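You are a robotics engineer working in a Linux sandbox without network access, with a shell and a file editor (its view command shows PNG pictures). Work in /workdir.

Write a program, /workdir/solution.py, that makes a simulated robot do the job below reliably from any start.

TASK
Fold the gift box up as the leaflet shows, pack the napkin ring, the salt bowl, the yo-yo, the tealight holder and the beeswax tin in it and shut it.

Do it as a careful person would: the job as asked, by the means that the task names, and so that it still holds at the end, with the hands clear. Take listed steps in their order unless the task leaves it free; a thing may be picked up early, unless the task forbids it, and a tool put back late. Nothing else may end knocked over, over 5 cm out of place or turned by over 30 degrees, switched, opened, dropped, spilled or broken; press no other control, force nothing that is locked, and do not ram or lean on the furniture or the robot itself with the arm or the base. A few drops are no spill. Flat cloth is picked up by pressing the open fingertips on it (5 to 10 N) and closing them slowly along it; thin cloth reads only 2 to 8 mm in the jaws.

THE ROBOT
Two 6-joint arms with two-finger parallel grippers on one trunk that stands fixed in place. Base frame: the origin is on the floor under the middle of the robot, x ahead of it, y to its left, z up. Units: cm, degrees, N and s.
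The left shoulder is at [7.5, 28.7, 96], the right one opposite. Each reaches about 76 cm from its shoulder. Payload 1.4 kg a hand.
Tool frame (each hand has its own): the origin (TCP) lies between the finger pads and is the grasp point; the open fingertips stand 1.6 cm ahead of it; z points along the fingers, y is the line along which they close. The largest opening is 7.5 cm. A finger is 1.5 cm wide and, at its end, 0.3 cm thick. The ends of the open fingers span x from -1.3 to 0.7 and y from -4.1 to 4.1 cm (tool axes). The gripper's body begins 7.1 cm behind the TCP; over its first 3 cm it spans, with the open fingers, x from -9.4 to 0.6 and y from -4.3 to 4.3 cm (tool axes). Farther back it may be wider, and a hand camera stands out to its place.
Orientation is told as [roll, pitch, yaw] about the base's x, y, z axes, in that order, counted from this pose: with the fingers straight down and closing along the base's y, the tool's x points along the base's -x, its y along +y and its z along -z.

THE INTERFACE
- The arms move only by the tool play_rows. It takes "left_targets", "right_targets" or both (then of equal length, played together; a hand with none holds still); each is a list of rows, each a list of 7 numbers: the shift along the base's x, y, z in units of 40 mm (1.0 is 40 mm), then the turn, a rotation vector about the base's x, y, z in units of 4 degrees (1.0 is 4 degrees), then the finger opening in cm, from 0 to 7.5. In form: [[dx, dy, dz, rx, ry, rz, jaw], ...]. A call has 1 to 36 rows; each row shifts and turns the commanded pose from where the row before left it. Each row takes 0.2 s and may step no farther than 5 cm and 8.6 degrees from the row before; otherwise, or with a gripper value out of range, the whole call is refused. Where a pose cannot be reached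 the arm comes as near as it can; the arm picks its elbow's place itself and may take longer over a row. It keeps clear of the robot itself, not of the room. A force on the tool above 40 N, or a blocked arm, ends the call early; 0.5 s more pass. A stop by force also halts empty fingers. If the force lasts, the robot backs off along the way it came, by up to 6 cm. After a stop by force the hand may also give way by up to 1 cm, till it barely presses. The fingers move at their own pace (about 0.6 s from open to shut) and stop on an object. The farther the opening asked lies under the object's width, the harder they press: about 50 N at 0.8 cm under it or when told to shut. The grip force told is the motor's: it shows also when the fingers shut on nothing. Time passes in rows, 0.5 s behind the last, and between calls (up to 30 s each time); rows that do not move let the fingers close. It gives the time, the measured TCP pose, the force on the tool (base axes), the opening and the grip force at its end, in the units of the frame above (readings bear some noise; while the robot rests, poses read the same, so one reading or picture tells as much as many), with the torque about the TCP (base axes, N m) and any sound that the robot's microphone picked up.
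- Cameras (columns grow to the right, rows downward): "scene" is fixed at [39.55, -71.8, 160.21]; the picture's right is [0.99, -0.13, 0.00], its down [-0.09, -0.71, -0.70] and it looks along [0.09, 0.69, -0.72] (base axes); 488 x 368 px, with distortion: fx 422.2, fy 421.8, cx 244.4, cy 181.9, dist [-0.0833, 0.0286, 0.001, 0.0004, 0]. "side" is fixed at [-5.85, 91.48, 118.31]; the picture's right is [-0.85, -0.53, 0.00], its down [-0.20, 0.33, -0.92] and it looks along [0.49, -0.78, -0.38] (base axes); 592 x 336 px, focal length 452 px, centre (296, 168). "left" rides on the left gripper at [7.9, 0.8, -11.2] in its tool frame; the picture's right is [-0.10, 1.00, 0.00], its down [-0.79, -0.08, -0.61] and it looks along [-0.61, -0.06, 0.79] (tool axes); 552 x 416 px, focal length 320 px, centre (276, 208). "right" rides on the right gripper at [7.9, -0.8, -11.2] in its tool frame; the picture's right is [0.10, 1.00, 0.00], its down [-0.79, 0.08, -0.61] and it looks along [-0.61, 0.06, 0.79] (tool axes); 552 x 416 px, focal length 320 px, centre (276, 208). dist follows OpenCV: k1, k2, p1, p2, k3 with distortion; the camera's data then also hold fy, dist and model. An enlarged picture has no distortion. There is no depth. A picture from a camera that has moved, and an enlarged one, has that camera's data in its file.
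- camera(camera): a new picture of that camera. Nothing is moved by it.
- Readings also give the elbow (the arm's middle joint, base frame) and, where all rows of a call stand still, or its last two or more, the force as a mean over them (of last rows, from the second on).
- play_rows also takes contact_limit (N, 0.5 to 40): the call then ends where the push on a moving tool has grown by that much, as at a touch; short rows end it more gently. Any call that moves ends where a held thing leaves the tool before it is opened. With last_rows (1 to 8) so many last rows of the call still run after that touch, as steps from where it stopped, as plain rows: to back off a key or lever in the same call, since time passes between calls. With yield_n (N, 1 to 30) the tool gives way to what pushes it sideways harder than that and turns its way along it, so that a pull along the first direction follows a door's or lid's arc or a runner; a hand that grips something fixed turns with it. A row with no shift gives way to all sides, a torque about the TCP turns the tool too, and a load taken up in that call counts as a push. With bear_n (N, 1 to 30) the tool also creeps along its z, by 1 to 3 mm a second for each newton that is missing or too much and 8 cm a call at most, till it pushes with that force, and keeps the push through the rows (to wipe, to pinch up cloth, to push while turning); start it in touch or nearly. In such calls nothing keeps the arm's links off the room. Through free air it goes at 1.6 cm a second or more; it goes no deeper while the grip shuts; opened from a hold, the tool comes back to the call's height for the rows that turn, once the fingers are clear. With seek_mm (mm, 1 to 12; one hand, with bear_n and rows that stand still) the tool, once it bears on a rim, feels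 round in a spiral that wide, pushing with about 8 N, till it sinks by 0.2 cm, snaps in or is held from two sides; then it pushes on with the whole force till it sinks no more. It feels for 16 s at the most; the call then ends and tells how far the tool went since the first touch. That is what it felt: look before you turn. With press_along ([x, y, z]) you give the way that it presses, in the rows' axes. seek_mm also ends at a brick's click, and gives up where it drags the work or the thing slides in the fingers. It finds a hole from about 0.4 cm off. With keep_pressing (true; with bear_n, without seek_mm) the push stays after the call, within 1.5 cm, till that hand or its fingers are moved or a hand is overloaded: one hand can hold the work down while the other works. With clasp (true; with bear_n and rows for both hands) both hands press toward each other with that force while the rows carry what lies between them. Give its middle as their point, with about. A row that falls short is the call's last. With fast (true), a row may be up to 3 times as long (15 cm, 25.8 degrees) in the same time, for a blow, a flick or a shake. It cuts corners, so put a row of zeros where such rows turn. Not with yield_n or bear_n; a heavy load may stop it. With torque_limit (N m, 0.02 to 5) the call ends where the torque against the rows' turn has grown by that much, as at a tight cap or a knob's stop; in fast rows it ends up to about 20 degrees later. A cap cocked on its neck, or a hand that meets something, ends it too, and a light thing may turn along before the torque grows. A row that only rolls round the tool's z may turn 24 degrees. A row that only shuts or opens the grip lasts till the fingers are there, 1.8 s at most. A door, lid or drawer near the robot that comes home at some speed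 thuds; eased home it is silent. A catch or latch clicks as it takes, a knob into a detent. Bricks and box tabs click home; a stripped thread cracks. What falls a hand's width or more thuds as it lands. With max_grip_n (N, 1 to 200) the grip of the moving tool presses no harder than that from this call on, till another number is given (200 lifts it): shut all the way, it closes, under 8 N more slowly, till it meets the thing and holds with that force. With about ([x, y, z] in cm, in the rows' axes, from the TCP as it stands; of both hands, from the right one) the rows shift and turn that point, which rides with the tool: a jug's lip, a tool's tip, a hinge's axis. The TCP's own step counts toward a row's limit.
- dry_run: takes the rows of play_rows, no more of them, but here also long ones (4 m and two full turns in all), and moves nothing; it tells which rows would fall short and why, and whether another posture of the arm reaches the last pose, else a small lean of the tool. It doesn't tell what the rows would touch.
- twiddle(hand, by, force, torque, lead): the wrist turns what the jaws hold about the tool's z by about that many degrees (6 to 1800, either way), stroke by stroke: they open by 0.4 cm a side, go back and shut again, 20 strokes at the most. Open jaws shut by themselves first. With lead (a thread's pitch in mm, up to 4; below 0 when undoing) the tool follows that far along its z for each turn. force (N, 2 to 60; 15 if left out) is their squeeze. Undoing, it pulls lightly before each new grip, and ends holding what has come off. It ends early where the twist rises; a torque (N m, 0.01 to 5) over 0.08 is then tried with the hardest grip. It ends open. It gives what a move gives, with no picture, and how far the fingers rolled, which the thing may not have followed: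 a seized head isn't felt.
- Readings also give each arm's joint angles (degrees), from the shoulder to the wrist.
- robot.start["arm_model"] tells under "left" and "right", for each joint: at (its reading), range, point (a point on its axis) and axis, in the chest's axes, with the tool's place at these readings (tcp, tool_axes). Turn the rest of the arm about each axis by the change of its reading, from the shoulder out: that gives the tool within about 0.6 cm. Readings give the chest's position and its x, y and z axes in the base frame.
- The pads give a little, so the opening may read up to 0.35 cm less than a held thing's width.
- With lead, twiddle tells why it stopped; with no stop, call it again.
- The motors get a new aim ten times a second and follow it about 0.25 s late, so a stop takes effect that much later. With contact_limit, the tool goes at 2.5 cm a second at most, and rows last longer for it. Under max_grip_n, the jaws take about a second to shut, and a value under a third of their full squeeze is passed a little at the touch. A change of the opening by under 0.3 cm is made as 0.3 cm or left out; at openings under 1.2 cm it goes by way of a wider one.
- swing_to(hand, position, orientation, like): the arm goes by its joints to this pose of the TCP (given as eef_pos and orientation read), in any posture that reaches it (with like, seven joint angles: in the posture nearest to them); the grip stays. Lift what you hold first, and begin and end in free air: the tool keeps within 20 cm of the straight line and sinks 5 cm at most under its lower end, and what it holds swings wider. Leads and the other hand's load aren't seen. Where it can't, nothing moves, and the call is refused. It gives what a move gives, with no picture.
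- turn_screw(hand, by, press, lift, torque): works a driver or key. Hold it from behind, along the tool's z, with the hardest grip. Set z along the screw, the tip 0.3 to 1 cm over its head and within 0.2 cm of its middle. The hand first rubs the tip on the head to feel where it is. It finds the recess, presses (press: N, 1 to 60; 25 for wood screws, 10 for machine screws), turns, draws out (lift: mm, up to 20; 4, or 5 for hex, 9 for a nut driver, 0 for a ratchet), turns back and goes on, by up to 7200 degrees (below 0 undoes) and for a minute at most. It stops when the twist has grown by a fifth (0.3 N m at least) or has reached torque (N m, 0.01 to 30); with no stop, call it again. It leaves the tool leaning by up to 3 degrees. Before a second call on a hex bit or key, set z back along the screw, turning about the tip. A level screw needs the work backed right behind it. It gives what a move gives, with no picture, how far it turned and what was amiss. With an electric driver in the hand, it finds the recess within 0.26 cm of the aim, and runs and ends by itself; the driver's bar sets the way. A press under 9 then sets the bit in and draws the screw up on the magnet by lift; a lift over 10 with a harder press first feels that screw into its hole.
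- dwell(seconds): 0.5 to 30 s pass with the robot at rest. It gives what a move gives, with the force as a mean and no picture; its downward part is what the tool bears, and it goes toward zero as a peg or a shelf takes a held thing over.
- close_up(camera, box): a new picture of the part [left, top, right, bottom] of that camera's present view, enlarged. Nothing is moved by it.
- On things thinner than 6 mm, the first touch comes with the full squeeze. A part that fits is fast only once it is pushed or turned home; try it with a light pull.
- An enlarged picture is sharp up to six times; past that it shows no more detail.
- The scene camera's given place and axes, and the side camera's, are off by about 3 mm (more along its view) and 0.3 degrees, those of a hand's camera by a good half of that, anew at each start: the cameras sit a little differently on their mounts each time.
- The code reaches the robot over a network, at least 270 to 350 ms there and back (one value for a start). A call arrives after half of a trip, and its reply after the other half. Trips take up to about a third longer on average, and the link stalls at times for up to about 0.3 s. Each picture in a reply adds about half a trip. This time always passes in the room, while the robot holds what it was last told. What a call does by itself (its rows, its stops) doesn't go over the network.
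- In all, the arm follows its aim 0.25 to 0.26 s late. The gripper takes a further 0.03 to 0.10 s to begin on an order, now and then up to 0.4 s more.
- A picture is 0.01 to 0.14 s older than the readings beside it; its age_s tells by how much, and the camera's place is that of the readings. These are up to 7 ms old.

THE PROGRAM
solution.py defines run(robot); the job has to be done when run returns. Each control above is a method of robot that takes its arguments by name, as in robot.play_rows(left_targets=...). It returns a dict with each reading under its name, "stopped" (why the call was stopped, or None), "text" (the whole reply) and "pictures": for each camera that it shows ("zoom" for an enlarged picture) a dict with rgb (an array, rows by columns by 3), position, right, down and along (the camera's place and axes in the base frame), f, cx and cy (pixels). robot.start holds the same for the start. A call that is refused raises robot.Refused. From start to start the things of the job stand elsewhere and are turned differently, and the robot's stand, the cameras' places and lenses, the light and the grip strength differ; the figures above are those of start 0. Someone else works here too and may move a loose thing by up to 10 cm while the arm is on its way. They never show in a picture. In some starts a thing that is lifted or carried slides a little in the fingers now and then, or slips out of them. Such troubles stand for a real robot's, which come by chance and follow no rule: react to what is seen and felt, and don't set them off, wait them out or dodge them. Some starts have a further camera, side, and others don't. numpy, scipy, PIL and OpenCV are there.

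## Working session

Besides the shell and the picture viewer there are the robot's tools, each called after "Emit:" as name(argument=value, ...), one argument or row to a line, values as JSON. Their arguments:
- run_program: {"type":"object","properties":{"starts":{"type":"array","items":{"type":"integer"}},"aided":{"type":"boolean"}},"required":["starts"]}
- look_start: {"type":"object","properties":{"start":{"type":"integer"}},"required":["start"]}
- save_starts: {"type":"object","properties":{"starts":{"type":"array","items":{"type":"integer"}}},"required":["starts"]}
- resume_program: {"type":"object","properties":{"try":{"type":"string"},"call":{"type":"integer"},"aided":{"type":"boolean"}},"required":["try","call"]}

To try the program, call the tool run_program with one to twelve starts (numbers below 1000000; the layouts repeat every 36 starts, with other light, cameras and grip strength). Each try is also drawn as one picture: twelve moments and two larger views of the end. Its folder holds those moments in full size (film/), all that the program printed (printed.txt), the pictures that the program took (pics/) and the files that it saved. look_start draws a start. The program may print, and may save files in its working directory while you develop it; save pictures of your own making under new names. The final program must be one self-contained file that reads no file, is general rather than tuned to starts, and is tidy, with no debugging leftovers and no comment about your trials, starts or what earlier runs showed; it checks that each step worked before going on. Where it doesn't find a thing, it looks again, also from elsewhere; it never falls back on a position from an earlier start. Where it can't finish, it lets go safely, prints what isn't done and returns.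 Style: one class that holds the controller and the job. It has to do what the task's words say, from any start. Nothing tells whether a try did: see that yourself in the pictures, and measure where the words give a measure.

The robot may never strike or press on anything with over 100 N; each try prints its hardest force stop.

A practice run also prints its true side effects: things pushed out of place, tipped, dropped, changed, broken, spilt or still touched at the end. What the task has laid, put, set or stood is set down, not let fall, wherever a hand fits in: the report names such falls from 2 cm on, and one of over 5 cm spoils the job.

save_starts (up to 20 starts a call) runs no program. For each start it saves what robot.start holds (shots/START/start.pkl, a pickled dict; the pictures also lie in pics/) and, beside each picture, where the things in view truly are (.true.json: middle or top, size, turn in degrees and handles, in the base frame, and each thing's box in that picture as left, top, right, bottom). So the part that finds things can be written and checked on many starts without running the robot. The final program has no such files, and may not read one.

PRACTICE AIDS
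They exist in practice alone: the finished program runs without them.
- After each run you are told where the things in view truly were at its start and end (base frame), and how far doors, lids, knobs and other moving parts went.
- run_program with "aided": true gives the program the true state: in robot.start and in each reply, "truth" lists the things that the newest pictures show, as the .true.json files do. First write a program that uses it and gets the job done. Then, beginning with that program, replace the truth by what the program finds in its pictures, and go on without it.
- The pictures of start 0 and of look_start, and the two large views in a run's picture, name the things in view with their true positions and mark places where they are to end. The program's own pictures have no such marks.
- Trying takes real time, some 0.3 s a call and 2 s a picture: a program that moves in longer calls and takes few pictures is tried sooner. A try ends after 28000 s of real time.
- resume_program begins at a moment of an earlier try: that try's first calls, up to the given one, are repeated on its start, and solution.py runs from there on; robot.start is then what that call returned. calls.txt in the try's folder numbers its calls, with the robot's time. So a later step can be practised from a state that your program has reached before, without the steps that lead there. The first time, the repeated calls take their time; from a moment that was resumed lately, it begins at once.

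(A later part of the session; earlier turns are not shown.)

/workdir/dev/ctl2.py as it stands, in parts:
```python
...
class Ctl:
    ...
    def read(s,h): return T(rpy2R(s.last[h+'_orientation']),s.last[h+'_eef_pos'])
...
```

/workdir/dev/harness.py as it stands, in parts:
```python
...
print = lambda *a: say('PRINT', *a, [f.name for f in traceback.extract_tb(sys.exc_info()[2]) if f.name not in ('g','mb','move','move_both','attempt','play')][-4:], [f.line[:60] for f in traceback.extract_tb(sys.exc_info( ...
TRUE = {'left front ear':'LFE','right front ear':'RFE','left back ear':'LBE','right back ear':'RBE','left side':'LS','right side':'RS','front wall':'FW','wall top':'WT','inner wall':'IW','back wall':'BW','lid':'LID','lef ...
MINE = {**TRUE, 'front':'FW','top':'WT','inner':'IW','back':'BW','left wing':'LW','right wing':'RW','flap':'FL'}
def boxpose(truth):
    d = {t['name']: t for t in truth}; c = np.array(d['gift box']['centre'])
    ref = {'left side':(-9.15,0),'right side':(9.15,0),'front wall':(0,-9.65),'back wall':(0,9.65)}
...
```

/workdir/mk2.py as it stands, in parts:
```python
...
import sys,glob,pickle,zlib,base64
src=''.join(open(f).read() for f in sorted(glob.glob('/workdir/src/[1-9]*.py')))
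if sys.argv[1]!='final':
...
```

```bash
cd /workdir && sed -n 1252,1760p solution.py | head -c 29500
```

```text
    # ----------------------------------------------------------------------- handling the gifts

    def room(self, hand, poses, width, points):
        """How much room the arm has at each of these tool poses; below 0 it doesn't fit."""
        q, margin = joints(hand, poses)
        room = np.minimum(margin, self.motor_angles(hand, poses)[1] - 1) / 5
        fits = np.flatnonzero(room > 0)
        for part in np.array_split(fits, len(fits) // 100 + 1) if len(fits) else []:
            body, table, things, _ = self.clearance(hand, q[part], width, points).T
            room[part] = np.min([room[part], body - 1, 10 * table - 2, 3 * things], 0)
        return np.minimum(room, 2.5)

    def plan_grasp(self, hand, name, spots):
        """The best way to take a gift to one of the spots: tool axes, grip height, skew and spot; or None.

        A square gift may be taken a little askew: the jaws turn it as they close.
        """
        place, gift = self.gifts.pop(name), GIFTS[name]
        points = self.obstacles()
        self.gifts[name] = place
        sides = (range(0, 360, 90), (0, -14, 14)) if 'square' in gift else (range(0, 360, 15), [0])
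        azimuth, skew, dip, lean = np.array(list(itertools.product(*sides, range(40, 116, 5), (0, -12, 12)))).T
        R, height = pointing(azimuth, dip, 180) @ rx(lean), 0.6 + abs(lean) / 20
        grips, places = pose(R, np.outer(height, (0, 0, 1)) - TIP * R[:, :, 2]), place @ pose(rz(skew))
        room = np.minimum(self.room(hand, places @ grips, 7.5, points),
                          self.room(hand, places @ pose(R, (0, 0, 4) - (5 + TIP) * R[:, :, 2]), 7.5, points))
        cost = abs(dip - 78) / 40 + abs(lean) / 10 + abs(skew) / 7
        best, choice = -np.inf, None
        for i in sorted(np.flatnonzero(room > 0), key=lambda i: cost[i] - room[i])[:150]:
            if room[i] - cost[i] <= best:
                break
            there = np.minimum(self.room(hand, spots @ grips[i], gift['width'] + 0.6, points), room[i])
            wrist = abs(joints(hand, spots @ grips[i])[0] - joints(hand, places[i] @ grips[i])[0])[:, 5]
            merit = np.where((there > 0) & (wrist < 120), there - cost[i] - wrist / 300, -np.inf)
            for j in np.argsort(-merit)[:3]:
                if merit[j] > best:
                    path = np.r_[self.carry_path(hand, places[i], spots[j]), [spots[j] @ pose(p=(0, 0, 7))]]
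                    if self.room(hand, path @ grips[i], gift['width'], points).min() > 0:
                        best, choice = merit[j], (R[i], height[i], skew[i], spots[j])
        return choice

    def check_gift(self, view, name):
        """Tells from a close view whether the gift still stands where it was taken to be."""
        was = self.gifts[name]
        near = [xy for xy, looks in spot_things(view, self.known_pixels(view))
                if norm(xy - was[:2, 3]) < 3.5 and unlikeness(looks, name) < 4.5]
        if near:
            self.gifts[name] = self.locate(view, name, near[0])
        elif not self.inside(name):
            self.find_gifts()
        moved = inv(was) @ self.gifts[name]
        turn = (yaw_of(moved) + 45) % 90 - 45 if 'square' in GIFTS[name] else 0
        self.gifts[name] = was @ pose(rz(turn), moved[:3, 3])
        return norm(moved[:3, 3]) < 1.2 and abs(turn) < 10

    def lies_below(self, hand, name):
        """Tells from a last look between the open jaws whether the gift is there to be taken."""
        xy = self.gifts[name][:2, 3]
        off = self.locate(self.shot(hand), name, xy)[:2, 3] - xy
        return norm(off) < 2 and abs(off @ self.aim[hand]['pose'][:2, 1]) < 0.9

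    def holds(self, hand, name):
        return abs(self.opening(hand) + 0.1 - GIFTS[name]['width']) < 0.55

    def transfer(self, hand, name, R, height, skew, spot):
        """Takes a gift to the spot; tells whether it did."""
        width = GIFTS[name]['width']

        def get_ready():
            self.park(OTHER[hand])
            self.frame = self.gifts[name] @ pose(rz(skew))
            self.move(hand, Key(width=7.5, squeeze=0, tip=(0, 0)))
            return self.frame

        above = Key(R=R, at=(0, 0, 4) - 5 * R[:, 2])
        for looked_twice in (False, True):
            place = get_ready()
            if R[2, 2] < -sin(58):
                self.travel(hand, above)
                view = self.shot(hand)
            else:
                view = self.view_of(hand, apply(place, turned((5, 0))), distance=26)
            if not self.check_gift(view, name):
                return False
            place = get_ready()
            self.travel(hand, above)
            self.move(hand, Key(R=R, at=(0, 0, 3.8)))
            if looked_twice or self.lies_below(hand, name):
                break
            self.move(hand, above)
        self.move(hand, Key(at=(0, 0, height), speed=0.6))
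        self.carrier = hand
        self.move(hand, Key(width=width, squeeze=1.3, rows=3), hold=3, max_grip_n=25)
        if self.holds(hand, name):
            path = inv(place) @ self.carry_path(hand, place, spot) @ pose(R, (0, 0, height))
            self.move(hand, Key(by=(0, 0, 2), speed=1), *[Key(R=M[:3, :3], at=M[:3, 3]) for M in path])
        if self.holds(hand, name):
            self.frame = spot
            self.move(hand, Key(at=(0, 0, height + 1.2), speed=1), Key(at=(0, 0, height), speed=0.3))
        arrived, self.carrier = self.holds(hand, name), None
        self.move(hand, Key(width=max(width, self.opening(hand)) + 0.7, squeeze=0, rows=3),
                  Key(rows=2), Key(by=(0, 0, 3), speed=1), Key(by=(0, 0, 4)))
        if arrived:
            self.gifts[name] = spot
        return arrived

    def carry_path(self, hand, here, there):
        """Poses that swing a gift round the shoulder between two places, over the gifts and the walls."""
        (x0, y0, z0), (x1, y1, z1) = here[:3, 3] - SHOULDER[hand], there[:3, 3] - SHOULDER[hand]
        sweep = atan2(y1, x1) - atan2(y0, x0)
        twist = sweep + (yaw_of(there @ inv(here)) - sweep + 180) % 360 - 180
        t = np.linspace(0, 1, int(max(np.hypot(x1 - x0, y1 - y0) / 1.7, abs(twist) / 5.5)) + 2)
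        out = np.linspace((np.hypot(x0, y0), 0, z0 + 5.5), (np.hypot(x1, y1), 0, z1 + 5.5), len(t))
        at = apply(pose(rz(atan2(y0, x0) + t * sweep), SHOULDER[hand]), out)
        if self.folds:
            at[:, 2] += np.interp(abs(apply(inv(self.box), at)[:, :2]).max(1), (15, 19), (3.6, 0))
        return pose(rz(t * twist) @ here[:3, :3], at)

    def parking(self, needed, movers):
        """Spots on the bare table, clear of the needed points, that leave room for all these gifts.

        The roomiest come first.
        """
        cells = GRID.reshape(-1, 2)
        spare = np.min([2 * (CELL * ndimage.distance_transform_edt(self.bare).ravel() - 4.2),
                        cKDTree(self.backdrop[:, :2]).query(cells)[0] - 7, needed.query(cells)[0] - 5.5,
                        (15.5 - abs(norm(cells - SHOULDER['right'][:2]) - 41.5)) / 2, -cells[:, 1],
                        *[norm(cells - self.gifts[name][:2, 3]) - 8.3 for name in set(self.gifts) - set(movers)]], 0)
        corners = (48, -12) + np.r_[[(0, 0)], turned((99, 0))[:, :2]]
        for slack, corner in itertools.product(np.arange(0, 2, 0.3), corners):
            free, spots = cells[spare > -slack], []
            while len(free):
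                spots.append(free[np.argmin(norm((free - corner) * (0.6, 1)))])
                free = free[norm(free - spots[-1]) > 8.3 - slack]
            if len(spots) >= len(movers):
                yield from spots

    def make_room(self):
        """Sets aside the gifts that lie where the box is to pass, or too far off to pack.

        What only the left hand can reach, it sets down within reach of the right one.
        """
        needed = {'right': cKDTree(self.workspace()[:, :2]), 'left': cKDTree(box_points(self.box, self.folds)[:, :2])}

        def in_the_way(name):
            xy = self.gifts[name][:2, 3]
            return needed['right'].query(xy)[0] < 4.5 or not 24 < norm(xy - SHOULDER['right'][:2]) < 59

        def choices():
            movers = [name for name in self.gifts if in_the_way(name) and ('right', name) not in moved]
            for hand, name in itertools.product(HANDS[::-1], movers):
                others = np.array([place[:2, 3] for other, place in self.gifts.items() if other != name])
                spots = self.parking(needed[hand], movers if hand == 'right' else [name])
                spots = (xy for xy in spots if norm(others - xy).min() > 6.4)
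                for x, y in itertools.islice(spots, 0 if (hand, name) in moved else 6):
                    choice = self.plan_grasp(hand, name, on_table(x, y, np.arange(0, 360, 15)))
                    if choice:
                        yield hand, name, *choice

        moved = set()
        for _ in range(14):
            choice = next(choices(), None)
            if not choice:
                return
            if self.transfer(*choice):
                moved.add(choice[:2])

    # --------------------------------------------------------------------------- folding the tray

    def depth(self):
        """How far from the robot the table is free."""
        return self.backdrop[abs(self.backdrop[:, 1] - 17) < 28, 0].min()

    def bench(self, g):
        """Where both hands can work on a side: before the leaflet, with that side on the table."""
        x = max(np.clip(self.depth() - 21, 35, 39), self.edge + (10.7 if g < 0 else 5.5))
        return on_table(x, np.interp(x, (37, 43), (7.5, 1)) if g > 0 else np.interp(x, (42, 48), (7.5, -1)))

    def last_station(self):
        """Where the box is packed and shut."""
        return max(43, self.edge + 11.5), -9, 15

    def bench_for_strokes(self, g):
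        x, yaw = (min(self.bench(g)[0, 3], 38), 0) if g > 0 else (37.5, 8)
        return on_table(max(x, self.edge + 8 - 2 * g), 14, yaw)

    def drawn_nearer(self):
        return self.box @ pose(p=(min(max(40, self.edge + 8.5) - self.box[0, 3], 0) / self.box[0, 0], 0, 0))

    def workspace(self):
        """Points on all of the table that the box, and the hand before its front wall, will pass over."""
        stops = [self.box, self.drawn_nearer(), self.bench_for_strokes(1), self.bench(1), self.bench(-1)]
        points = [box_points(a @ nudge(t * offset(inv(a) @ b)), {})
                  for a, b in zip(stops, stops[1:]) for t in np.linspace(0, 1, 5)]
        points += [box_points(station(*place), TRAY) for place in ((43, -9, 36), self.last_station())]
        points.append(apply(self.bench(-1), list(itertools.product(range(-9, 2), range(-32, -19), [0]))))
        return np.vstack(points)

    def draw_nearer(self):
        """Pulls the flat blank toward the robot with two fingertips behind its far edge."""
        goal = self.drawn_nearer()
        shift = (inv(self.box) @ goal)[:3, 3]

        def keys(dip, along):
            return [Key(R=pointing(0, dip, 180), at=(15.8, along, 5), tip=(0.6, 0), width=7.5, squeeze=0),
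                    Key(by=(0, 0, -3.8)), Key(by=(0, 0, -1.4), speed=0.3), Key(push=(0, 0, -2)),
                    Key(by=shift - (1.8, 0, 0), speed=0.6)]

        self.frame = self.box
        hand, *way = max(itertools.product(HANDS, range(45, 81, 5), (6, 4, 8)),
                         key=lambda w: min(self.ease(w[0], keys(*w[1:])), 3) + w[1] / 50 - abs(w[2] - 6) / 4)
        self.park(OTHER[hand])
        self.travel(hand, keys(*way)[0])
        self.move(hand, *keys(*way), Key(by=(0.5, 0, 2), push=(0, 0, 0)), Key(by=(0, 0, 4)))
        self.box = goal

    def side_hinge(self, g):
        """The frame on a side's crease, with x toward the box's middle."""
        return self.box @ pose(rz(90 + 90 * g), (9.15 * g, 0, 0))

    def stroke_keys(self, g, flip, along, roll, grip):
        """The keys above a side's crease, on the floor beside it, and rolled over."""
        angle = self.folds[f'{FLANK[g]} side']
        inside = min(2.6, 7.1 - WALL * cos(angle))
        return [Key(R=upright(flip, -3), at=(inside, along, 3.5 + WALL * sin(angle)), tip=(0, flip),
                    width=7.5, squeeze=0),
                Key(R=upright(flip, -4), at=(inside, along, THICKNESS), push=(0, 0, -min(grip + 4, 21))),
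                Key(R=upright(flip, roll), by=(-1, 0, 0), width=5), Key(by=(0, 0, 6), width=7.5, push=(0, 0, 0))]

    def plan_stroke(self, g, vain):
        """The best way to lift a side by its edge: hand, flip, place along the crease, roll and grip; or None.

        Ways like those that were tried in vain count for less.
        """
        self.frame, angle = self.side_hinge(g), self.folds[f'{FLANK[g]} side']
        rolls = (30, 38, 46) if angle > 6 else (30,)
        grip = ((18, 14, 18) if angle < 12 else (11, 14, 18))[len(vain) % 3]
        ways = []
        for hand, *way in itertools.product(HANDS, (1, -1), (0, -3, 3, -6, 6), rolls, {grip, min(grip, 14)}):
            flip, along, roll, force = way
            ease = self.ease(hand, self.stroke_keys(g, *way))
            if ease > 0.4 and apply(self.frame, (2.3, along, 0))[0] > self.edge + 1.5:
                doubt = sum(other[:k] == (hand, flip, along)[:k] for other in vain for k in (2, 3))
                ways.append((min(ease, 3) + (roll - abs(along)) / 10 + force / 2 - doubt / 5, hand, *way))
        return max(ways)[1:] if ways else None

    def stroke(self, g, hand, flip, along, roll, grip):
        """Holds the floor down with one finger and lifts the side's edge with the other one's pad."""
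        above, beside, _, away = self.stroke_keys(g, flip, along, roll, grip)
        span = beside['at'][0] + WALL * cos(self.folds[f'{FLANK[g]} side'])
        self.park(OTHER[hand])
        self.frame = self.side_hinge(g)
        self.travel(hand, above)
        self.touch_down(hand, beside['at'], -beside['push'][2])
        self.move(hand, Key(R=beside['R']), Key(width=span - 0.3, squeeze=6, rows=2), hold=2, max_grip_n=grip)
        width = self.opening(hand)
        self.move(hand, Key(R=upright(flip), width=width),
                  Key(R=upright(flip, roll), by=(-1, 0, 0), width=width - 1.6, push=(0, 0, -grip - 2), turn=5), hold=20)
        self.move(hand, Key(tip=(0, 0), width=7.5, squeeze=0, push=(0, 0, 0)), away)

    def look_at_side(self, hand, g):
        self.move(hand, Key(width=0, squeeze=0, tip=(0, 0)))
        ears = [f'{FLANK[g]} {end} ear' for end in END.values()]
        self.look(hand, {f'{FLANK[g]} side': (0, 95)}, ('floor', 'front', *ears), (-0.2 * g, -0.3, -1))

    def slide_box(self, goal):
        """Takes the box by a standing side and slides it to the goal."""
        shift = goal @ inv(self.box)

        def merit(g, hand, flip, along, roll, pitch):
            keys = [Key(R=M[:3, :3] @ upright(flip, roll, pitch), at=apply(M, (-1, along, z)), tip=(0, 0), width=7)
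                    for M in (self.side_hinge(g), shift @ self.side_hinge(g)) for z in (1.5, 7.5)]
            ease = self.ease(hand, keys)
            return min(ease, 4, 5 * ease) - abs(pitch) / 50 - abs(along + 4 * g) / 20 - abs(roll + 8) / 9

        self.frame = np.eye(4)
        angles = {g: self.folds[f'{flank} side'] for g, flank in FLANK.items()}
        standing = [g for g in angles if angles[g] >= min(max(angles.values()), STANDING)]
        places = (0, 3, -3) if any(name.endswith('ear') for name in self.folds) else (0, 4, -4, 7, -7)
        g, hand, flip, along, roll, pitch = max(
            itertools.product(standing, HANDS, (1, -1), places, (-8, 0), (0, -20, 20)), key=lambda way: merit(*way))
        R, at = upright(flip, roll, pitch), ry(roll) @ (0, along, 1.5)
        self.park(OTHER[hand])
        self.frame = self.side_hinge(g)
        self.travel(hand, Key(R=R, at=at + (-1, 0, 6), tip=(0, 0), width=7, squeeze=0))
        self.move(hand, Key(by=(0, 0, -6)), Key(at=at, width=0, rows=5), hold=6, max_grip_n=30)
        self.box, self.frame = goal, shift @ self.frame
        self.move(hand, Key(R=R, at=at + (0, 0, 0.1), speed=1, turn=2.5), Key(at=at, rows=2),
                  Key(by=(-1, 0, 0), width=7, rows=8), Key(by=(0, 0, 6.5)))
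        self.look_at_side(hand, g)

    def raise_sides(self):
        """Lifts both sides stroke by stroke, bringing the blank to where the arm can do it."""
        sides = {g: f'{flank} side' for g, flank in FLANK.items()}
        vain = []
        for g, side in sides.items():
            if side in self.folds:
                self.look_at_side('left', g)
            self.folds.setdefault(side, 0)
        for _ in range(40):
            angles = {g: self.folds[side] for g, side in sides.items()}
            low = sorted((g for g in sides if angles[g] < STANDING), key=lambda g: -g - angles[g])
            if not low:
                return
            g, way = next(((g, way) for g in low if (way := self.plan_stroke(g, vain))), (low[0], None))
            cramped = cKDTree(self.backdrop).query(box_points(self.box, self.folds))[0].min() < 3.5
            if way and not (len(low) == 1 and (cramped or len(vain) > 3)):
                try:
                    self.stroke(g, *way)
                except RuntimeError:
                    self.let_go(way[0])
                self.look_at_side(way[0], g)
                vain = [] if self.folds[sides[g]] > angles[g] + 3.5 else vain + [way]
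            elif max(angles.values()) > 38:
                self.slide_box(self.bench_for_strokes(g))
                vain = vain[-1:]
            else:
                self.draw_nearer()
                self.look('left')
        raise RuntimeError("the sides don't stay up")

    def to_bench(self, g):
        for _ in range(2):
            if norm(offset(inv(self.bench(g)) @ self.box) / (1.5, 3, 1, 1, 1, 6)) > 1:
                self.slide_box(self.bench(g))

    def crease_side(self, g):
        """Holds the floor down and bends a side far over, so that it springs back to upright."""
        side = f'{FLANK[g]} side'

        def key(angle):
            x, _, z = ry(angle) @ (-WALL, 0, 0) + ry(max(angle, 90)) @ (1.6, 0, -0.2)
            return Key(at=(g * (9.15 - x), -3.5, z + THICKNESS / 2),
                       push=np.clip((angle - 55) / 9, 0, 8) * np.array((-g * sin(angle), 0, cos(angle))))

        if self.folds[side] < STANDING:
            self.raise_sides()
        self.to_bench(g)
        start = key(self.folds[side])['at']
        self.park('left')
        self.travel('right', Key(R=facing('right', -5 * (g > 0)), at=np.add(start, (1.2 * g, 0, 4)), tip=(0.6, -g),
                                 width=4, squeeze=0))
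        self.travel('left', Key(R=facing('left'), at=(0, 9, 8), tip=(0.6, 0), width=7, squeeze=0))
        self.touch_down('left', (0, 9, THICKNESS), 16)
        self.move('right', Key(by=(0, 0, -4)), *map(key, np.linspace(self.folds[side], 160, 24)), hold=28)
        self.move('right', *[Key(key(angle), push=(0, 0, 0)) for angle in range(140, 70, -10)], Key(by=(0, 0, 5)))
        self.let_go('left')
        self.folds[side] = 88
        self.park('right')
        self.look('left', {side: (0, 105)}, toward=(0.4 * g, 0, -1))
        if self.folds[side] < 80:
            raise RuntimeError(f'the {side} sinks back')

    def check_grip(self, hand, name):
        if not 0.05 < self.opening(hand) < 0.7:
            raise RuntimeError(f'the {name} is not in the jaws')

    def hold_side(self, hand, g, along):
        """Grips a side, leaning it out a little, and holds the box down by it."""
        self.travel(hand, Key(R=facing(hand, 3 * g - 3), at=(9.6 * g, along, 7.5), tip=(0.6, 0), width=4, squeeze=0))
        self.move(hand, Key(R=facing(hand, 6 * g), at=(9.25 * g, along, 1)), Key(width=0, rows=3), hold=4, max_grip_n=40)
        self.check_grip(hand, f'{FLANK[g]} side')
        self.move(hand, Key(push=(0, 0, -14)))

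    def fold_ear(self, g, e):
        """Swings an ear in and well past the square, while the other hand holds its side."""
        hand = 'left' if e > 0 else 'right'
        ear = f'{FLANK[g]} {END[e]} ear'

        def key(angle, z=2.5):
            return Key(at=(g * (9.15 - 3.6 * sin(angle)), e * (9.33 + 3.6 * cos(angle)), z))

        first = self.folds.get(ear, 0) - 50
        self.to_bench(g)
        self.park(OTHER[hand])
        self.travel(hand, Key(key(first, 7.5), R=facing(hand), tip=(-0.6, 0), width=0, squeeze=0))
        self.hold_side(OTHER[hand], g, -6.5 * e)
        self.move(hand, *map(key, np.linspace(first, 150, 20)), hold=25)
        self.move(hand, *map(key, (125, 100, 80, 60, 45)), key(45, 7.5))
        self.let_go(OTHER[hand])
        self.folds[ear] = 90
        self.park(OTHER[hand])
        self.look(hand)

    @staticmethod
    def front_key(y, z, roll, width, push=(0, 0, 0), **more):
        """The jaws astride the front wall; y and z place the inner finger, from the wall's foot."""
        return Key(R=rz(90) @ upright(1, roll), at=(0, y - 9.65, z), tip=(0, 1), width=width, push=push,
                   speed=0.8, **more)

    def raise_front(self):
        """Tips the box to get the fingers under the front wall, and stands that wall up.

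        The inner finger leads its far end. A wall that is curled already is caught by the outer one.
        """
        key = self.front_key
        self.to_bench(-1)
        self.park('left')
        self.travel('right', key(-13, 7, -45, 0, squeeze=0))
        self.hold_side('left', -1, 3)
        self.move('right', key(-12.5, 2, -55, 0), key(-12, 1.2, -55, 0))
        self.move('left', Key(push=(0, 0, -1)), Key(R=rx(-14) @ facing('left'), at=(-9.15, 3.4, 2.8), speed=0.3))
        self.move('right', key(-6.8, 1.2, -55, 0), key(-6.3, 3.3, -55, 0))
        self.move('left', Key(R=facing('left', 1), at=(-9.15, 3, 1), speed=0.3), Key(push=(0, 0, -18)))
        if self.folds['top'] < 25:
            self.move('right', key(-6.2, 6.1, -52, 0), key(-4.4, 7.6, -46, 0), key(-1.9, 8.5, -38, 2),
                      key(1.2, 8.6, -28, 5, (0, 3, 0)), key(2.6, 7.2, -20, 6, (0, 3, -3)))
        else:
            self.move('right', key(-6.2, 6.1, -52, 0), key(-1.9, 8.6, -54, 7.2), key(1.4, 8.6, -54, 7.2, (0, 2, 0)),
                      key(2.6, 7.9, -50, 5.8, (0, 3, 0)), key(3.3, 7, -43, 4.7, (0, 4, -1)),
                      key(3.7, 5.4, -24, 4.2, (0, 3, -5)))

    def roll_front(self):
        """Rolls the wall's inner half down over the ears and squeezes the two halves together.

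        The jaws close on a rising slant, because the tabs ride up on the floor on their way.
        """
        key = self.front_key
        self.move('right', key(3.7, 5.4, -24, 4.2, (0, 3, -5)), Key(rows=8), key(3.7, 3.4, -5, 4.1, (0, 3, -5)),
                  key(3.2, 2, 3, 3.7, (0, 1, -5)), key(2.9, 1.1, 7, 3.6, (0, 0, -4)))
        for grip, y, z, roll, width in ((15, 2.3, 1, 6, 2.9), (30, 1.4, 1, 4, 1.8), (50, 1.1, 1.1, 1, 1.3), (50, 1, 1.2, -4, 1.2)):
            if self.opening('right') > 1.15:
                self.move('right', key(y, z, roll, width, (0, 0, -2), squeeze=4, rows=5), hold=10, max_grip_n=grip)
        if not 0.6 < self.opening('right') < 1.6:
            raise RuntimeError("the front wall doesn't roll over")
        self.move('right', Key(tip=(0, 0), push=(0, 0, 0), width=1.5, squeeze=0, rows=4),
                  Key(R=astride(), at=(0, -9.3, 2.9), push=(0, 0, 2), rows=6))

    def sink_tabs(self):
        """Presses the gripped wall's tabs into their slots, while the left hand holds the box down.

        The inner finger keeps the wall's foot over the slots, and the outer one swings up onto its top.
        """
        self.travel('left', Key(R=facing('left'), at=(0, 13, 8), tip=(0.6, 0), width=7, squeeze=0))
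        self.touch_down('left', (0, 13, THICKNESS), 20)
        self.move_both({'left': [Key(push=(0, 5, -20))], 'right': [Key(push=(0, -11, 0))]}, hold=2)
        self.move('right', Key(R=astride(0, 5, -5), tip=(0.6, 1), width=1.3, squeeze=0, rows=4), Key(width=7.5, rows=20),
                  *[Key(R=astride(yaw, lean, -5)) for yaw, lean in ((25, 18), (50, 32), (70, 39), (83, 38))],
                  Key(R=astride(83, 20, -5), turn=1.5))
        for _ in range(3):
            self.move('right', Key(R=astride(84, 20, -5), tip=(0, -1), push=(2, -9, -6), rows=4),
                      Key(R=astride(87, 20, -5), push=(8.5, -8, -26), rows=16), hold=15)
            self.move('right', Key(R=astride(83, 22, -5), push=(0, -11, 0)), hold=3)
            if self.heard.count('click') >= 2:
                break
        self.move_both({'left': [Key(push=(0, 0, -10))], 'right': [Key(push=(0, 0, 0)), Key(by=(0, 0.5, 7))]})
        self.let_go('left')

    def grip_front(self, z):
        self.move('right', Key(R=astride(), at=(0, -9.3, z), push=(0, 0, 0)),
                  Key(width=0.9, squeeze=0.9, rows=3), hold=4, max_grip_n=50)
        if not 0.6 < self.opening('right') < 1.3:
            raise RuntimeError('the front wall is not in the jaws')

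    def above_front(self):
        self.travel('right', Key(self.front_key(0.35, 8, 0, 4, squeeze=0), tip=(0, 0)))

    def fold_front(self):
        """Rolls the front wall over the ears and presses it down until its tabs click into the floor."""
        self.look_at_front()
        if self.folds['front'] < 75:
            self.heard.clear()
            self.raise_front()
            self.folds.update(front=52, top=52, inner=60)
            self.roll_front()
            self.grip_front(2.7)
            self.let_go('left')
        else:
            self.above_front()
            self.grip_front(2.7)
        self.folds.update(TRAY)
        self.sink_tabs()
        self.look_at_front()
        if self.heard.count('click') < 2 or self.folds['front'] < 75:
            raise RuntimeError("the front wall's tabs have not clicked home")

    def look_at_front(self):
        """Tells whether the front wall lies flat, has sprung back part of the way, or stands."""
        self.park('left')
        shapes = (0, 0, 0), (25, 0, 0), (52, 10, 10), (52, 52, 20), (52, 52, 60), (90, 90, 90)
        self.look_among('right', [dict(zip(('front', 'top', 'inner'), shape)) for shape in shapes])

    def fold_back(self):
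        """Stands the tray on its back wall for a while, which bends that wall up."""
        hinge = np.array((0, 9.65, THICKNESS / 2))
        way = [Key(R=upright(1, 0, 20 - tilt), at=hinge + rx(-tilt) @ ((-9.15, 1, 2) - hinge), tip=(0, 0),
                   push=np.array((0, 0.2, -1)) * np.interp(tilt, (0, 60, 90), (0, 2, 12)), turn=3)
               for tilt in np.linspace(0, 93, 17)]
        above = Key(way[0], at=(-9.15, 1, 8), width=4, squeeze=0)
        self.park('left')
        self.bring_tray(*self.best_station([above, *way], min(self.bench(-1)[0, 3], 44) + np.array((1, 3)),
                                           (-3, -4.5, -1.5, -6), (5, 8, 11), [0]))
        self.let_go('right')
        self.park('right')
        self.look('left')
        self.travel('left', above)
        self.move('left', Key(way[0], speed=1), Key(width=0, rows=3), hold=4, max_grip_n=50)
        self.check_grip('left', 'left side')
        self.move('left', *way)
        self.wait(8)
        self.move('left', *way[::-1])
        self.let_go('left')
        self.folds['back'] = 33
        self.look('left', {'back': (0, 60)}, of=('floor', 'lid'), toward=(0.3, 0, -1))
        if self.folds['back'] < 18:
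            raise RuntimeError('the back wall sinks back')

    # ---------------------------------------------------------------------------- folding the lid
```

```bash
cd /workdir && sed -n 1680,2040p solution.py
```

```text
    def sink_tabs(self):
        """Presses the gripped wall's tabs into their slots, while the left hand holds the box down.

        The inner finger keeps the wall's foot over the slots, and the outer one swings up onto its top.
        """
        self.travel('left', Key(R=facing('left'), at=(0, 13, 8), tip=(0.6, 0), width=7, squeeze=0))
        self.touch_down('left', (0, 13, THICKNESS), 20)
        self.move_both({'left': [Key(push=(0, 5, -20))], 'right': [Key(push=(0, -11, 0))]}, hold=2)
        self.move('right', Key(R=astride(0, 5, -5), tip=(0.6, 1), width=1.3, squeeze=0, rows=4), Key(width=7.5, rows=20),
                  *[Key(R=astride(yaw, lean, -5)) for yaw, lean in ((25, 18), (50, 32), (70, 39), (83, 38))],
                  Key(R=astride(83, 20, -5), turn=1.5))
        for _ in range(3):
            self.move('right', Key(R=astride(84, 20, -5), tip=(0, -1), push=(2, -9, -6), rows=4),
                      Key(R=astride(87, 20, -5), push=(8.5, -8, -26), rows=16), hold=15)
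            self.move('right', Key(R=astride(83, 22, -5), push=(0, -11, 0)), hold=3)
            if self.heard.count('click') >= 2:
                break
        self.move_both({'left': [Key(push=(0, 0, -10))], 'right': [Key(push=(0, 0, 0)), Key(by=(0, 0.5, 7))]})
        self.let_go('left')

    def grip_front(self, z):
        self.move('right', Key(R=astride(), at=(0, -9.3, z), push=(0, 0, 0)),
                  Key(width=0.9, squeeze=0.9, rows=3), hold=4, max_grip_n=50)
        if not 0.6 < self.opening('right') < 1.3:
            raise RuntimeError('the front wall is not in the jaws')

    def above_front(self):
        self.travel('right', Key(self.front_key(0.35, 8, 0, 4, squeeze=0), tip=(0, 0)))

    def fold_front(self):
        """Rolls the front wall over the ears and presses it down until its tabs click into the floor."""
        self.look_at_front()
        if self.folds['front'] < 75:
            self.heard.clear()
            self.raise_front()
            self.folds.update(front=52, top=52, inner=60)
            self.roll_front()
            self.grip_front(2.7)
            self.let_go('left')
        else:
            self.above_front()
            self.grip_front(2.7)
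        self.folds.update(TRAY)
        self.sink_tabs()
        self.look_at_front()
        if self.heard.count('click') < 2 or self.folds['front'] < 75:
            raise RuntimeError("the front wall's tabs have not clicked home")

    def look_at_front(self):
        """Tells whether the front wall lies flat, has sprung back part of the way, or stands."""
        self.park('left')
        shapes = (0, 0, 0), (25, 0, 0), (52, 10, 10), (52, 52, 20), (52, 52, 60), (90, 90, 90)
        self.look_among('right', [dict(zip(('front', 'top', 'inner'), shape)) for shape in shapes])

    def fold_back(self):
        """Stands the tray on its back wall for a while, which bends that wall up."""
        hinge = np.array((0, 9.65, THICKNESS / 2))
        way = [Key(R=upright(1, 0, 20 - tilt), at=hinge + rx(-tilt) @ ((-9.15, 1, 2) - hinge), tip=(0, 0),
                   push=np.array((0, 0.2, -1)) * np.interp(tilt, (0, 60, 90), (0, 2, 12)), turn=3)
               for tilt in np.linspace(0, 93, 17)]
        above = Key(way[0], at=(-9.15, 1, 8), width=4, squeeze=0)
        self.park('left')
        self.bring_tray(*self.best_station([above, *way], min(self.bench(-1)[0, 3], 44) + np.array((1, 3)),
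                                           (-3, -4.5, -1.5, -6), (5, 8, 11), [0]))
        self.let_go('right')
        self.park('right')
        self.look('left')
        self.travel('left', above)
        self.move('left', Key(way[0], speed=1), Key(width=0, rows=3), hold=4, max_grip_n=50)
        self.check_grip('left', 'left side')
        self.move('left', *way)
        self.wait(8)
        self.move('left', *way[::-1])
        self.let_go('left')
        self.folds['back'] = 33
        self.look('left', {'back': (0, 60)}, of=('floor', 'lid'), toward=(0.3, 0, -1))
        if self.folds['back'] < 18:
            raise RuntimeError('the back wall sinks back')

    # ---------------------------------------------------------------------------- folding the lid

    def panel(self, name, **folds):
        return panel_poses({**self.folds, **folds})[INDEX[name]]

    def bring_tray(self, *goal):
        """Takes the tray by its front wall to a station, and keeps hold of it."""
        self.park('left')
        if not self.tray_held:
            self.box = on_table(*self.box[:2, 3], yaw_of(self.box))
            self.look('right')
            if self.ease('right', [self.front_key(0.35, 8, 0, 0)]) < -0.5:
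                self.slide_box(self.bench(-1))
                self.park('left')
            self.above_front()
            self.grip_front(0.8)
            self.tray_held = True
        now = (*apply(self.box, (0, -9.8, 0))[:2], yaw_of(self.box), atan2(*self.box[2, 1:3]))
        self.frame = np.eye(4)
        self.move('right', Key(push=(0, 0, -1)), *[self.tray_key(station(*at)) for at in np.linspace(now, goal, 9)[1:]],
                  Key(push=(0, 0, -6)))
        self.frame = self.box = station(*goal)

    @staticmethod
    def tray_key(box):
        return Key(R=box[:3, :3] @ astride(), at=apply(box, (0, -9.3, 0.8)), speed=1, turn=3)

    def best_station(self, keys, *ranges):
        """The station, out of these ranges, at which the left arm has most room for the keys."""
        def merit(place):
            self.frame = self.box = station(*place)
            return min(self.ease('left', keys), self.ease('right', [self.tray_key(np.eye(4))]), 3) - place[3] / 60

        box = self.box
        best = max(itertools.product(*ranges), key=merit)
        self.frame = self.box = box
        return best

    def look_at_lid(self, name, toward):
        self.move('left', Key(width=5, squeeze=0, tip=(0, 0)))
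        self.look('left', {'back': (15, 50), name: (0, 110)}, ('lid', 'left wing', 'right wing', 'flap'), toward, 30)
        return self.folds[name]

    def bend_keys(self, name, R, at, out, top):
        """Keys that lead the jaws onto a panel's faces, round its crease, and back and off."""
        def key(angle, shift=0, **more):
            M = self.panel(name, **{name: angle})
            return Key(R=M[:3, :3] @ R, at=apply(M, np.add(at, shift)), **more)

        now = self.folds.get(name, 0)
        return ([key(now, out, width=5, squeeze=0, tip=(0, 0)), key(now), Key(width=0, rows=4)],
                [*map(key, np.linspace(now, top, 28))],
                [*map(key, np.linspace(top, 0.6 * top, 11)), Key(width=2.5, rows=2), key(0.6 * top, out)])

    def bend(self, name, onto, around, off):
        self.travel('left', onto[0])
        self.move('left', *onto[1:], hold=3, max_grip_n=40)
        self.check_grip('left', name)
        self.move('left', *around, hold=28)
        self.move('left', *off)

    def pinch_keys(self, g, gap):
        """Keys that lead the jaws round the lid's edge and a standing wing, shut them, and lead them off."""
        lid = self.panel('lid')
        R = axes((-g * sin(14 - 6 * g), -cos(14 - 6 * g), 0), (0, 0, -g))

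        def key(inward, y, z, roll, width, squeeze=0, **pace):
            return Key(R=lid[:3, :3] @ ry(g * roll) @ R, at=apply(lid, (g * (8.7 - inward), y, z)),
                       tip=(0.6, g), width=width, squeeze=squeeze, **pace)

        return ([key(2.5, 38.5, -1.5, 10, 7.5), key(2.5, 29, -1.3, 10, 7.5), key(4.7, 29, -0.1, 45, 7.5)],
                [key(4.8, 29, 0, roll, width, width - gap, turn=3)
                 for roll, width in ((45, 6.6), (32, 5.1), (20, 3.6), (8, 2.2), (-3, gap + 0.1))],
                [key(4.6, 29, 0, 5, 3.5), key(4, 29, -1, 15, 7.5), key(3, 29, -1, 15, 7.5), key(3, 39, -1, 15, 7.5)])

    def pinch_wing(self, g, gap):
        """Pinches a standing wing nearly flat onto the lid; tells whether the jaws got that far."""
        onto, shut, off = self.pinch_keys(g, gap)
        self.travel('left', onto[0])
        self.move('left', *onto[1:], shut[0], Key(rows=4), *shut[1:3], max_grip_n=14)
        self.move('left', *shut[3:], hold=30, max_grip_n=28 if self.opening('left') < 4.6 else 14)
        flat = self.opening('left') < 2.1
        self.move('left', *off)
        return flat

    def fold_wing(self, g):
        """Bends a wing up, then pinches it until it stays past the square."""
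        wing, pinches = f'{FLANK[g]} wing', 0

        def bending():
            return self.bend_keys(wing, axes((0, -1, 0), (0, 0, -g)), (11.1 * g, 29.3, 0.15), (0, 5.5, 0), 143)

        keys = sum(bending(), [])[::3] + sum(self.pinch_keys(g, 1.6), [])
        self.bring_tray(*self.best_station(keys, (43, 41), (-9, -6), (36, 28, 20), range(8, 39, 6)))
        for _ in range(7):
            angle = self.look_at_lid(wing, (0, -0.8, -1))
            if pinches > 2 or pinches and 93 - 2 * pinches < angle < 106:
                return
            if angle < 72:
                self.bend(wing, *bending())
            else:
                pinches += self.pinch_wing(g, 1.4 - 0.2 * pinches)
            self.folds[wing] = 84
        raise RuntimeError(f'the {wing} springs back')

    def fold_flap(self):
        """Bends the flap well past the square."""
        def bending():
            return self.bend_keys('flap', axes((sin(40), -cos(40), 0), (0, 0, -1)), (3, 34.5, 0.15), (-2, 4.5, 0), 120)

        self.bring_tray(*self.best_station(sum(bending(), [])[::3], (41, 43), (-6, -9), (0, 6), (0, 6, 12)))
        for _ in range(3):
            if self.look_at_lid('flap', (0.6, 0, -1)) > 60:
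                return
            self.bend('flap', *bending())
            self.folds['flap'] = 70
        raise RuntimeError('the flap springs back')

    def lid_key(self, back, lid, dip, gap=0.1, tilt=0, **more):
        """The shut fingers on the lid's outside."""
        M = inv(station(0, 0, 0)) @ station(0, 0, 0, tilt) @ self.panel('lid', back=back, lid=lid)
        return Key(R=pointing(-90, dip, 80), at=apply(M, (0, 27, -gap)), tip=(0, 0), width=0, squeeze=0, **more)

    def crease_lid(self):
        """Pushes the lid up and over for a while, so that it stays high enough to get behind it."""
        tilt = max(55 - self.folds['back'], 12)
        self.bring_tray(*self.last_station(), tilt)
        self.frame = station(*self.last_station())
        self.move('left', Key(width=0, squeeze=0))
        self.travel('left', self.lid_key(self.folds['back'] - 1, 0, 25, 2.5, tilt))
        way = ((55 - tilt, 0, 25, tilt), (44, 2, 25, 11), (54, 8, 30, 0), (63, 16, 40, 0), (72, 28, 45, 0), (80, 38, 45, 0))
        self.move_both({'left': [self.lid_key(*at, tilt=tilt) for *at, tilt in way],
                        'right': [self.tray_key(inv(self.frame) @ station(*self.last_station(), at[3])) for at in way]})
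        self.box = self.frame
        self.wait(10)
        self.move('left', self.lid_key(72, 28, 45), self.lid_key(58, 22, 40), self.lid_key(40, 15, 25), Key(by=(0, 3, -1)))
        self.folds.update(back=40, lid=9)
        self.let_go('right')
        self.park('left')

    # ------------------------------------------------------------------------ packing and shutting

    def pack(self):
        """Sets the gifts on the tray's floor: the ring in the middle and the others round it."""
        tries, arrived = dict.fromkeys(GIFTS, 0), []
        for _ in range(18):
            self.check_packing(arrived)
            if len(self.gifts) < len(GIFTS):
                self.find_gifts()
            way = next(self.ways_to_pack(sorted(GIFTS, key=lambda name: tries[name] // 3)), None)
            if way:
                tries[way[1]] += 1
                arrived = [way[1]] if self.transfer(*way) else []
            elif all(map(self.inside, GIFTS)):
                return
            else:
                self.find_gifts()
                raise RuntimeError('a gift is out of reach')
        raise RuntimeError('the gifts keep slipping')

    def check_packing(self, arrived):
        """Looks whether the gifts lie where they were set down; those that don't are to be packed anew."""
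        meant = {name: self.in_box(name) for name in GIFTS if name in (*self.packed, *arrived)}
        self.find_inside(meant)
        self.packed = {name for name, xy in meant.items()
                       if name in self.gifts and abs(self.in_box(name) - xy).max() < 1.4}

    def ways_to_pack(self, names):
        taken = [self.in_box(name) for name in self.packed]
        for hand, name in itertools.product(HANDS[::-1], names):
            if name not in self.packed:
                places = [(0, 0.25)] if name == 'napkin ring' else itertools.product((-4.6, 4.6), (4.6, -4.1))
                for x, y in places:
                    if all(norm(other - (x, y)) > 4 for other in taken):
                        turns = np.arange(0, 360, 90 if 'square' in GIFTS[name] else 15)
                        choice = self.plan_grasp(hand, name, self.box @ pose(rz(turns), (x, y, THICKNESS)))
                        if choice:
                            yield hand, name, *choice

    @staticmethod
    def tuck_key(y, z, inward=0, upward=0):
        return Key(R=pointing(85, 55, 270), at=(0, y, z), push=(0, inward, upward), tip=(0, 0), width=0,
                   squeeze=0, speed=0.5)

    def swing_lid(self):
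        """Pushes the lid over until its wings have entered the tray, which the right hand backs."""
        back, lid = self.folds['back'], self.folds['lid']
        way = [(45, 12, 25), (58, 18, 35), (72, 22, 45), (85, 28, 45), (90, 40, 45), (90, 50, 45), (90, 60, 45)]
        way = [(max(b, back), max(l, lid), dip if lid < 25 else 45) for b, l, dip in way] + [(90, 70, 45)]
        self.travel('right', self.tuck_key(-15, 5))
        self.move('right', self.tuck_key(-13, 2.5), self.tuck_key(-10.3, 2.5))
        self.move('left', Key(width=0, squeeze=0))
        self.travel('left', self.lid_key(back, lid, way[0][2], 2.5))
        self.move('left', *[self.lid_key(*at, speed=1) for at in way], hold=15)
        self.move('right', self.tuck_key(-13, 2.5), self.tuck_key(-15, 5))
        self.folds.update(back=90, lid=68)

    def leave_lid(self):
        """Takes the left hand back along the lid's arc, so that a lid that isn't home can follow it."""
        self.move('left', Key(push=(0, 0, 0)),
                  *[self.lid_key(90, lid, 45, 2) for lid in np.arange(min(self.folds['lid'], 85), 14, -10)])
        self.park('left')
        self.look_among('right', [dict(back=88, lid=92, flap=88), dict(back=88, lid=75, flap=70),
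                                  *[dict(back=45, lid=lid, flap=62) for lid in (20, 38, 56)]], (0.5, 0.2, -1))

    def tuck_flap(self):
        """Presses the flap in behind the front wall with one hand while the other brings the lid down."""
        _, y, z = apply(self.panel('flap'), (0, 36.97, 0))
        self.travel('right', self.tuck_key(y - 2.5, z - 0.8))
        way = ((70, 0, y, z - 0.9), (70, 0, -9.3, z - 1.2, 2), (70, 0, -7.6, 7, 4, 1), (74, 2, -7.5, 6, 4, 2),
               (77, 5, -7.6, 5.6, 4, 4), (80, 8, -8, 6, 3, 5), (82, 8, -8.7, 6.3, 3, 5))
        self.move_both({'left': [self.lid_key(90, at[0], 45, push=(0, 0, -at[1]), rows=4) for at in way],
                        'right': [self.tuck_key(*at[2:]) for at in way]}, hold=2)
        self.move('right', Key(push=(0, 0, 0), by=(0, -1, 0.5), rows=4), Key(by=(0, -6, 2)))
        self.move('left', self.lid_key(90, 89, 45, speed=0.3, push=(0, 0, -5)), hold=20)
        self.folds.update(back=88, lid=92, flap=88)

    def shut(self):
        """Swings the lid over, tucks the flap in and presses the lid home."""
        self.park('left')
        self.move('right', Key(width=0, squeeze=0))
        self.look('right', {'back': (25, 90), 'lid': (0, 70)}, toward=(0.5, 0, -1))
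        astray = norm(offset(inv(station(*self.last_station())) @ self.box) / (3, 3, 1, 1, 1, 8)) > 1
        if astray and self.folds['back'] + self.folds['lid'] < 115:
            self.bring_tray(*self.last_station(), 0)
            self.let_go('right')
            self.look('right')
        self.swing_lid()
        self.look('right', {'lid': (20, 80)}, toward=(0.3, 0.5, -1))
        if self.folds['lid'] > 58:
            self.tuck_flap()
        self.leave_lid()
        if self.folds['lid'] < 85:
            raise RuntimeError('the lid springs open')

    # ----------------------------------------------------------------------------------- the job

    def steps(self):
        """The steps in the leaflet's order: what is done, how often it may be tried, and the call."""
        yield 'finding the blank', 2, self.calibrate
        yield 'finding the gifts', 2, self.survey
        yield 'making room', 4, self.make_room
        yield 'raising the sides', 5, self.raise_sides
        for g, flank in FLANK.items():
            yield f'creasing the {flank} side', 3, self.crease_side, g
        for (g, flank), (e, end) in itertools.product(reversed(FLANK.items()), END.items()):
            yield f'folding the {flank} {end} ear', 3, self.fold_ear, g, e
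        yield 'folding the front wall', 4, self.fold_front
        yield 'folding the back wall', 3, self.fold_back
        for g, flank in FLANK.items():
            yield f'folding the {flank} wing', 3, self.fold_wing, g
        yield 'folding the flap', 3, self.fold_flap
        yield 'creasing the lid', 3, self.crease_lid
        yield 'packing the gifts', 4, self.pack
        yield 'shutting the lid', 4, self.shut

    def attempt(self, title, tries, step, *arguments):
        """Carries a step out; where it fails, frees the hands and begins again. Tells whether it worked."""
        for _ in range(tries):
            try:
                step(*arguments)
                return True
            except (RuntimeError, self.robot.Refused) as trouble:
                print(f'Trouble in {title}: {trouble}')
                self.free_hands()
                if self.folds and not self.tray_held:
                    with contextlib.suppress(RuntimeError, self.robot.Refused):
                        self.park('right')
                        self.look('left')
        return False

    def work(self):
        undone = list(itertools.dropwhile(lambda step: self.attempt(*step), self.steps()))
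        if undone:
            print('Not done: ' + ', '.join(step[0] for step in undone))
        else:
            print('The box is folded, packed and shut.')


def run(robot):
    GiftBoxJob(robot).work()
```

```bash
cd /workdir && python3 - <<'E'
import re,glob
fs=sorted(glob.glob('src/[1-9]*.py'))
for f in fs:
    s=open(f).read()
    print(f,repr(s[:30]),repr(s[-30:]))
E
awk 'length>125' solution.py | wc -l
```

```text
src/1_geometry.py '"""Folds the gift box up from ' "oks']) / GIFTS[name]['vary'])\n"
src/2_pictures.py '\n# ---------------------------' 'f score.max() > 1.1 else None\n'
src/3_control.py '\nKey = dict\n\n\nclass GiftBoxJob' '7, things.min(), table.min())\n'
src/4_seeing.py '    # ------------------------' '   return fit.share > enough\n\n'
src/5_gifts.py '    # ------------------------' '        moved.add(choice[:2])\n'
src/6_tray.py '\n    # -----------------------' "r('the back wall sinks back')\n"
src/7_lid.py '\n    # -----------------------' "Error('the lid springs open')\n"
src/8_job.py '\n    # -----------------------' "is folded, packed and shut.')\n"
src/9_run.py '\n\ndef run(robot):\n    GiftBoxJ' '\n    GiftBoxJob(robot).work()\n'
1
```

```bash
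cd /workdir && python3 - <<'E'
for f in ('src/2_pictures.py','src/3_control.py'):
    s=open(f).read()
    open(f,'w').write('\n\n'+s.lstrip('\n'))
f='src/4_seeing.py'; s=open(f).read(); open(f,'w').write('\n'+s.lstrip('\n'))
f='src/6_tray.py'; s=open(f).read()
a="        for grip, y, z, roll, width in ((15, 2.3, 1, 6, 2.9), (30, 1.4, 1, 4, 1.8), (50, 1.1, 1.1, 1, 1.3), (50, 1, 1.2, -4, 1.2)):\n"
b="        for grip, y, z, roll, width in ((15, 2.3, 1, 6, 2.9), (30, 1.4, 1, 4, 1.8),\n                                        (50, 1.1, 1.1, 1, 1.3), (50, 1, 1.2, -4, 1.2)):\n"
open(f,'w').write(s.replace(a,b))
E
python3 mk2.py final && diff /tmp/final_a.py solution.py; python3 -c "
import ast
print(ast.dump(ast.parse(open('/tmp/final_a.py').read()))==ast.dump(ast.parse(open('/workdir/solution.py').read())))"; cp solution.py /tmp/final_b.py
```

```text
374a375
> 
644a646
> 
951a954
> 
1672c1675,1676
<         for grip, y, z, roll, width in ((15, 2.3, 1, 6, 2.9), (30, 1.4, 1, 4, 1.8), (50, 1.1, 1.1, 1, 1.3), (50, 1, 1.2, -4, 1.2)):
---
>         for grip, y, z, roll, width in ((15, 2.3, 1, 6, 2.9), (30, 1.4, 1, 4, 1.8),
>                                         (50, 1.1, 1.1, 1, 1.3), (50, 1, 1.2, -4, 1.2)):
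True
```

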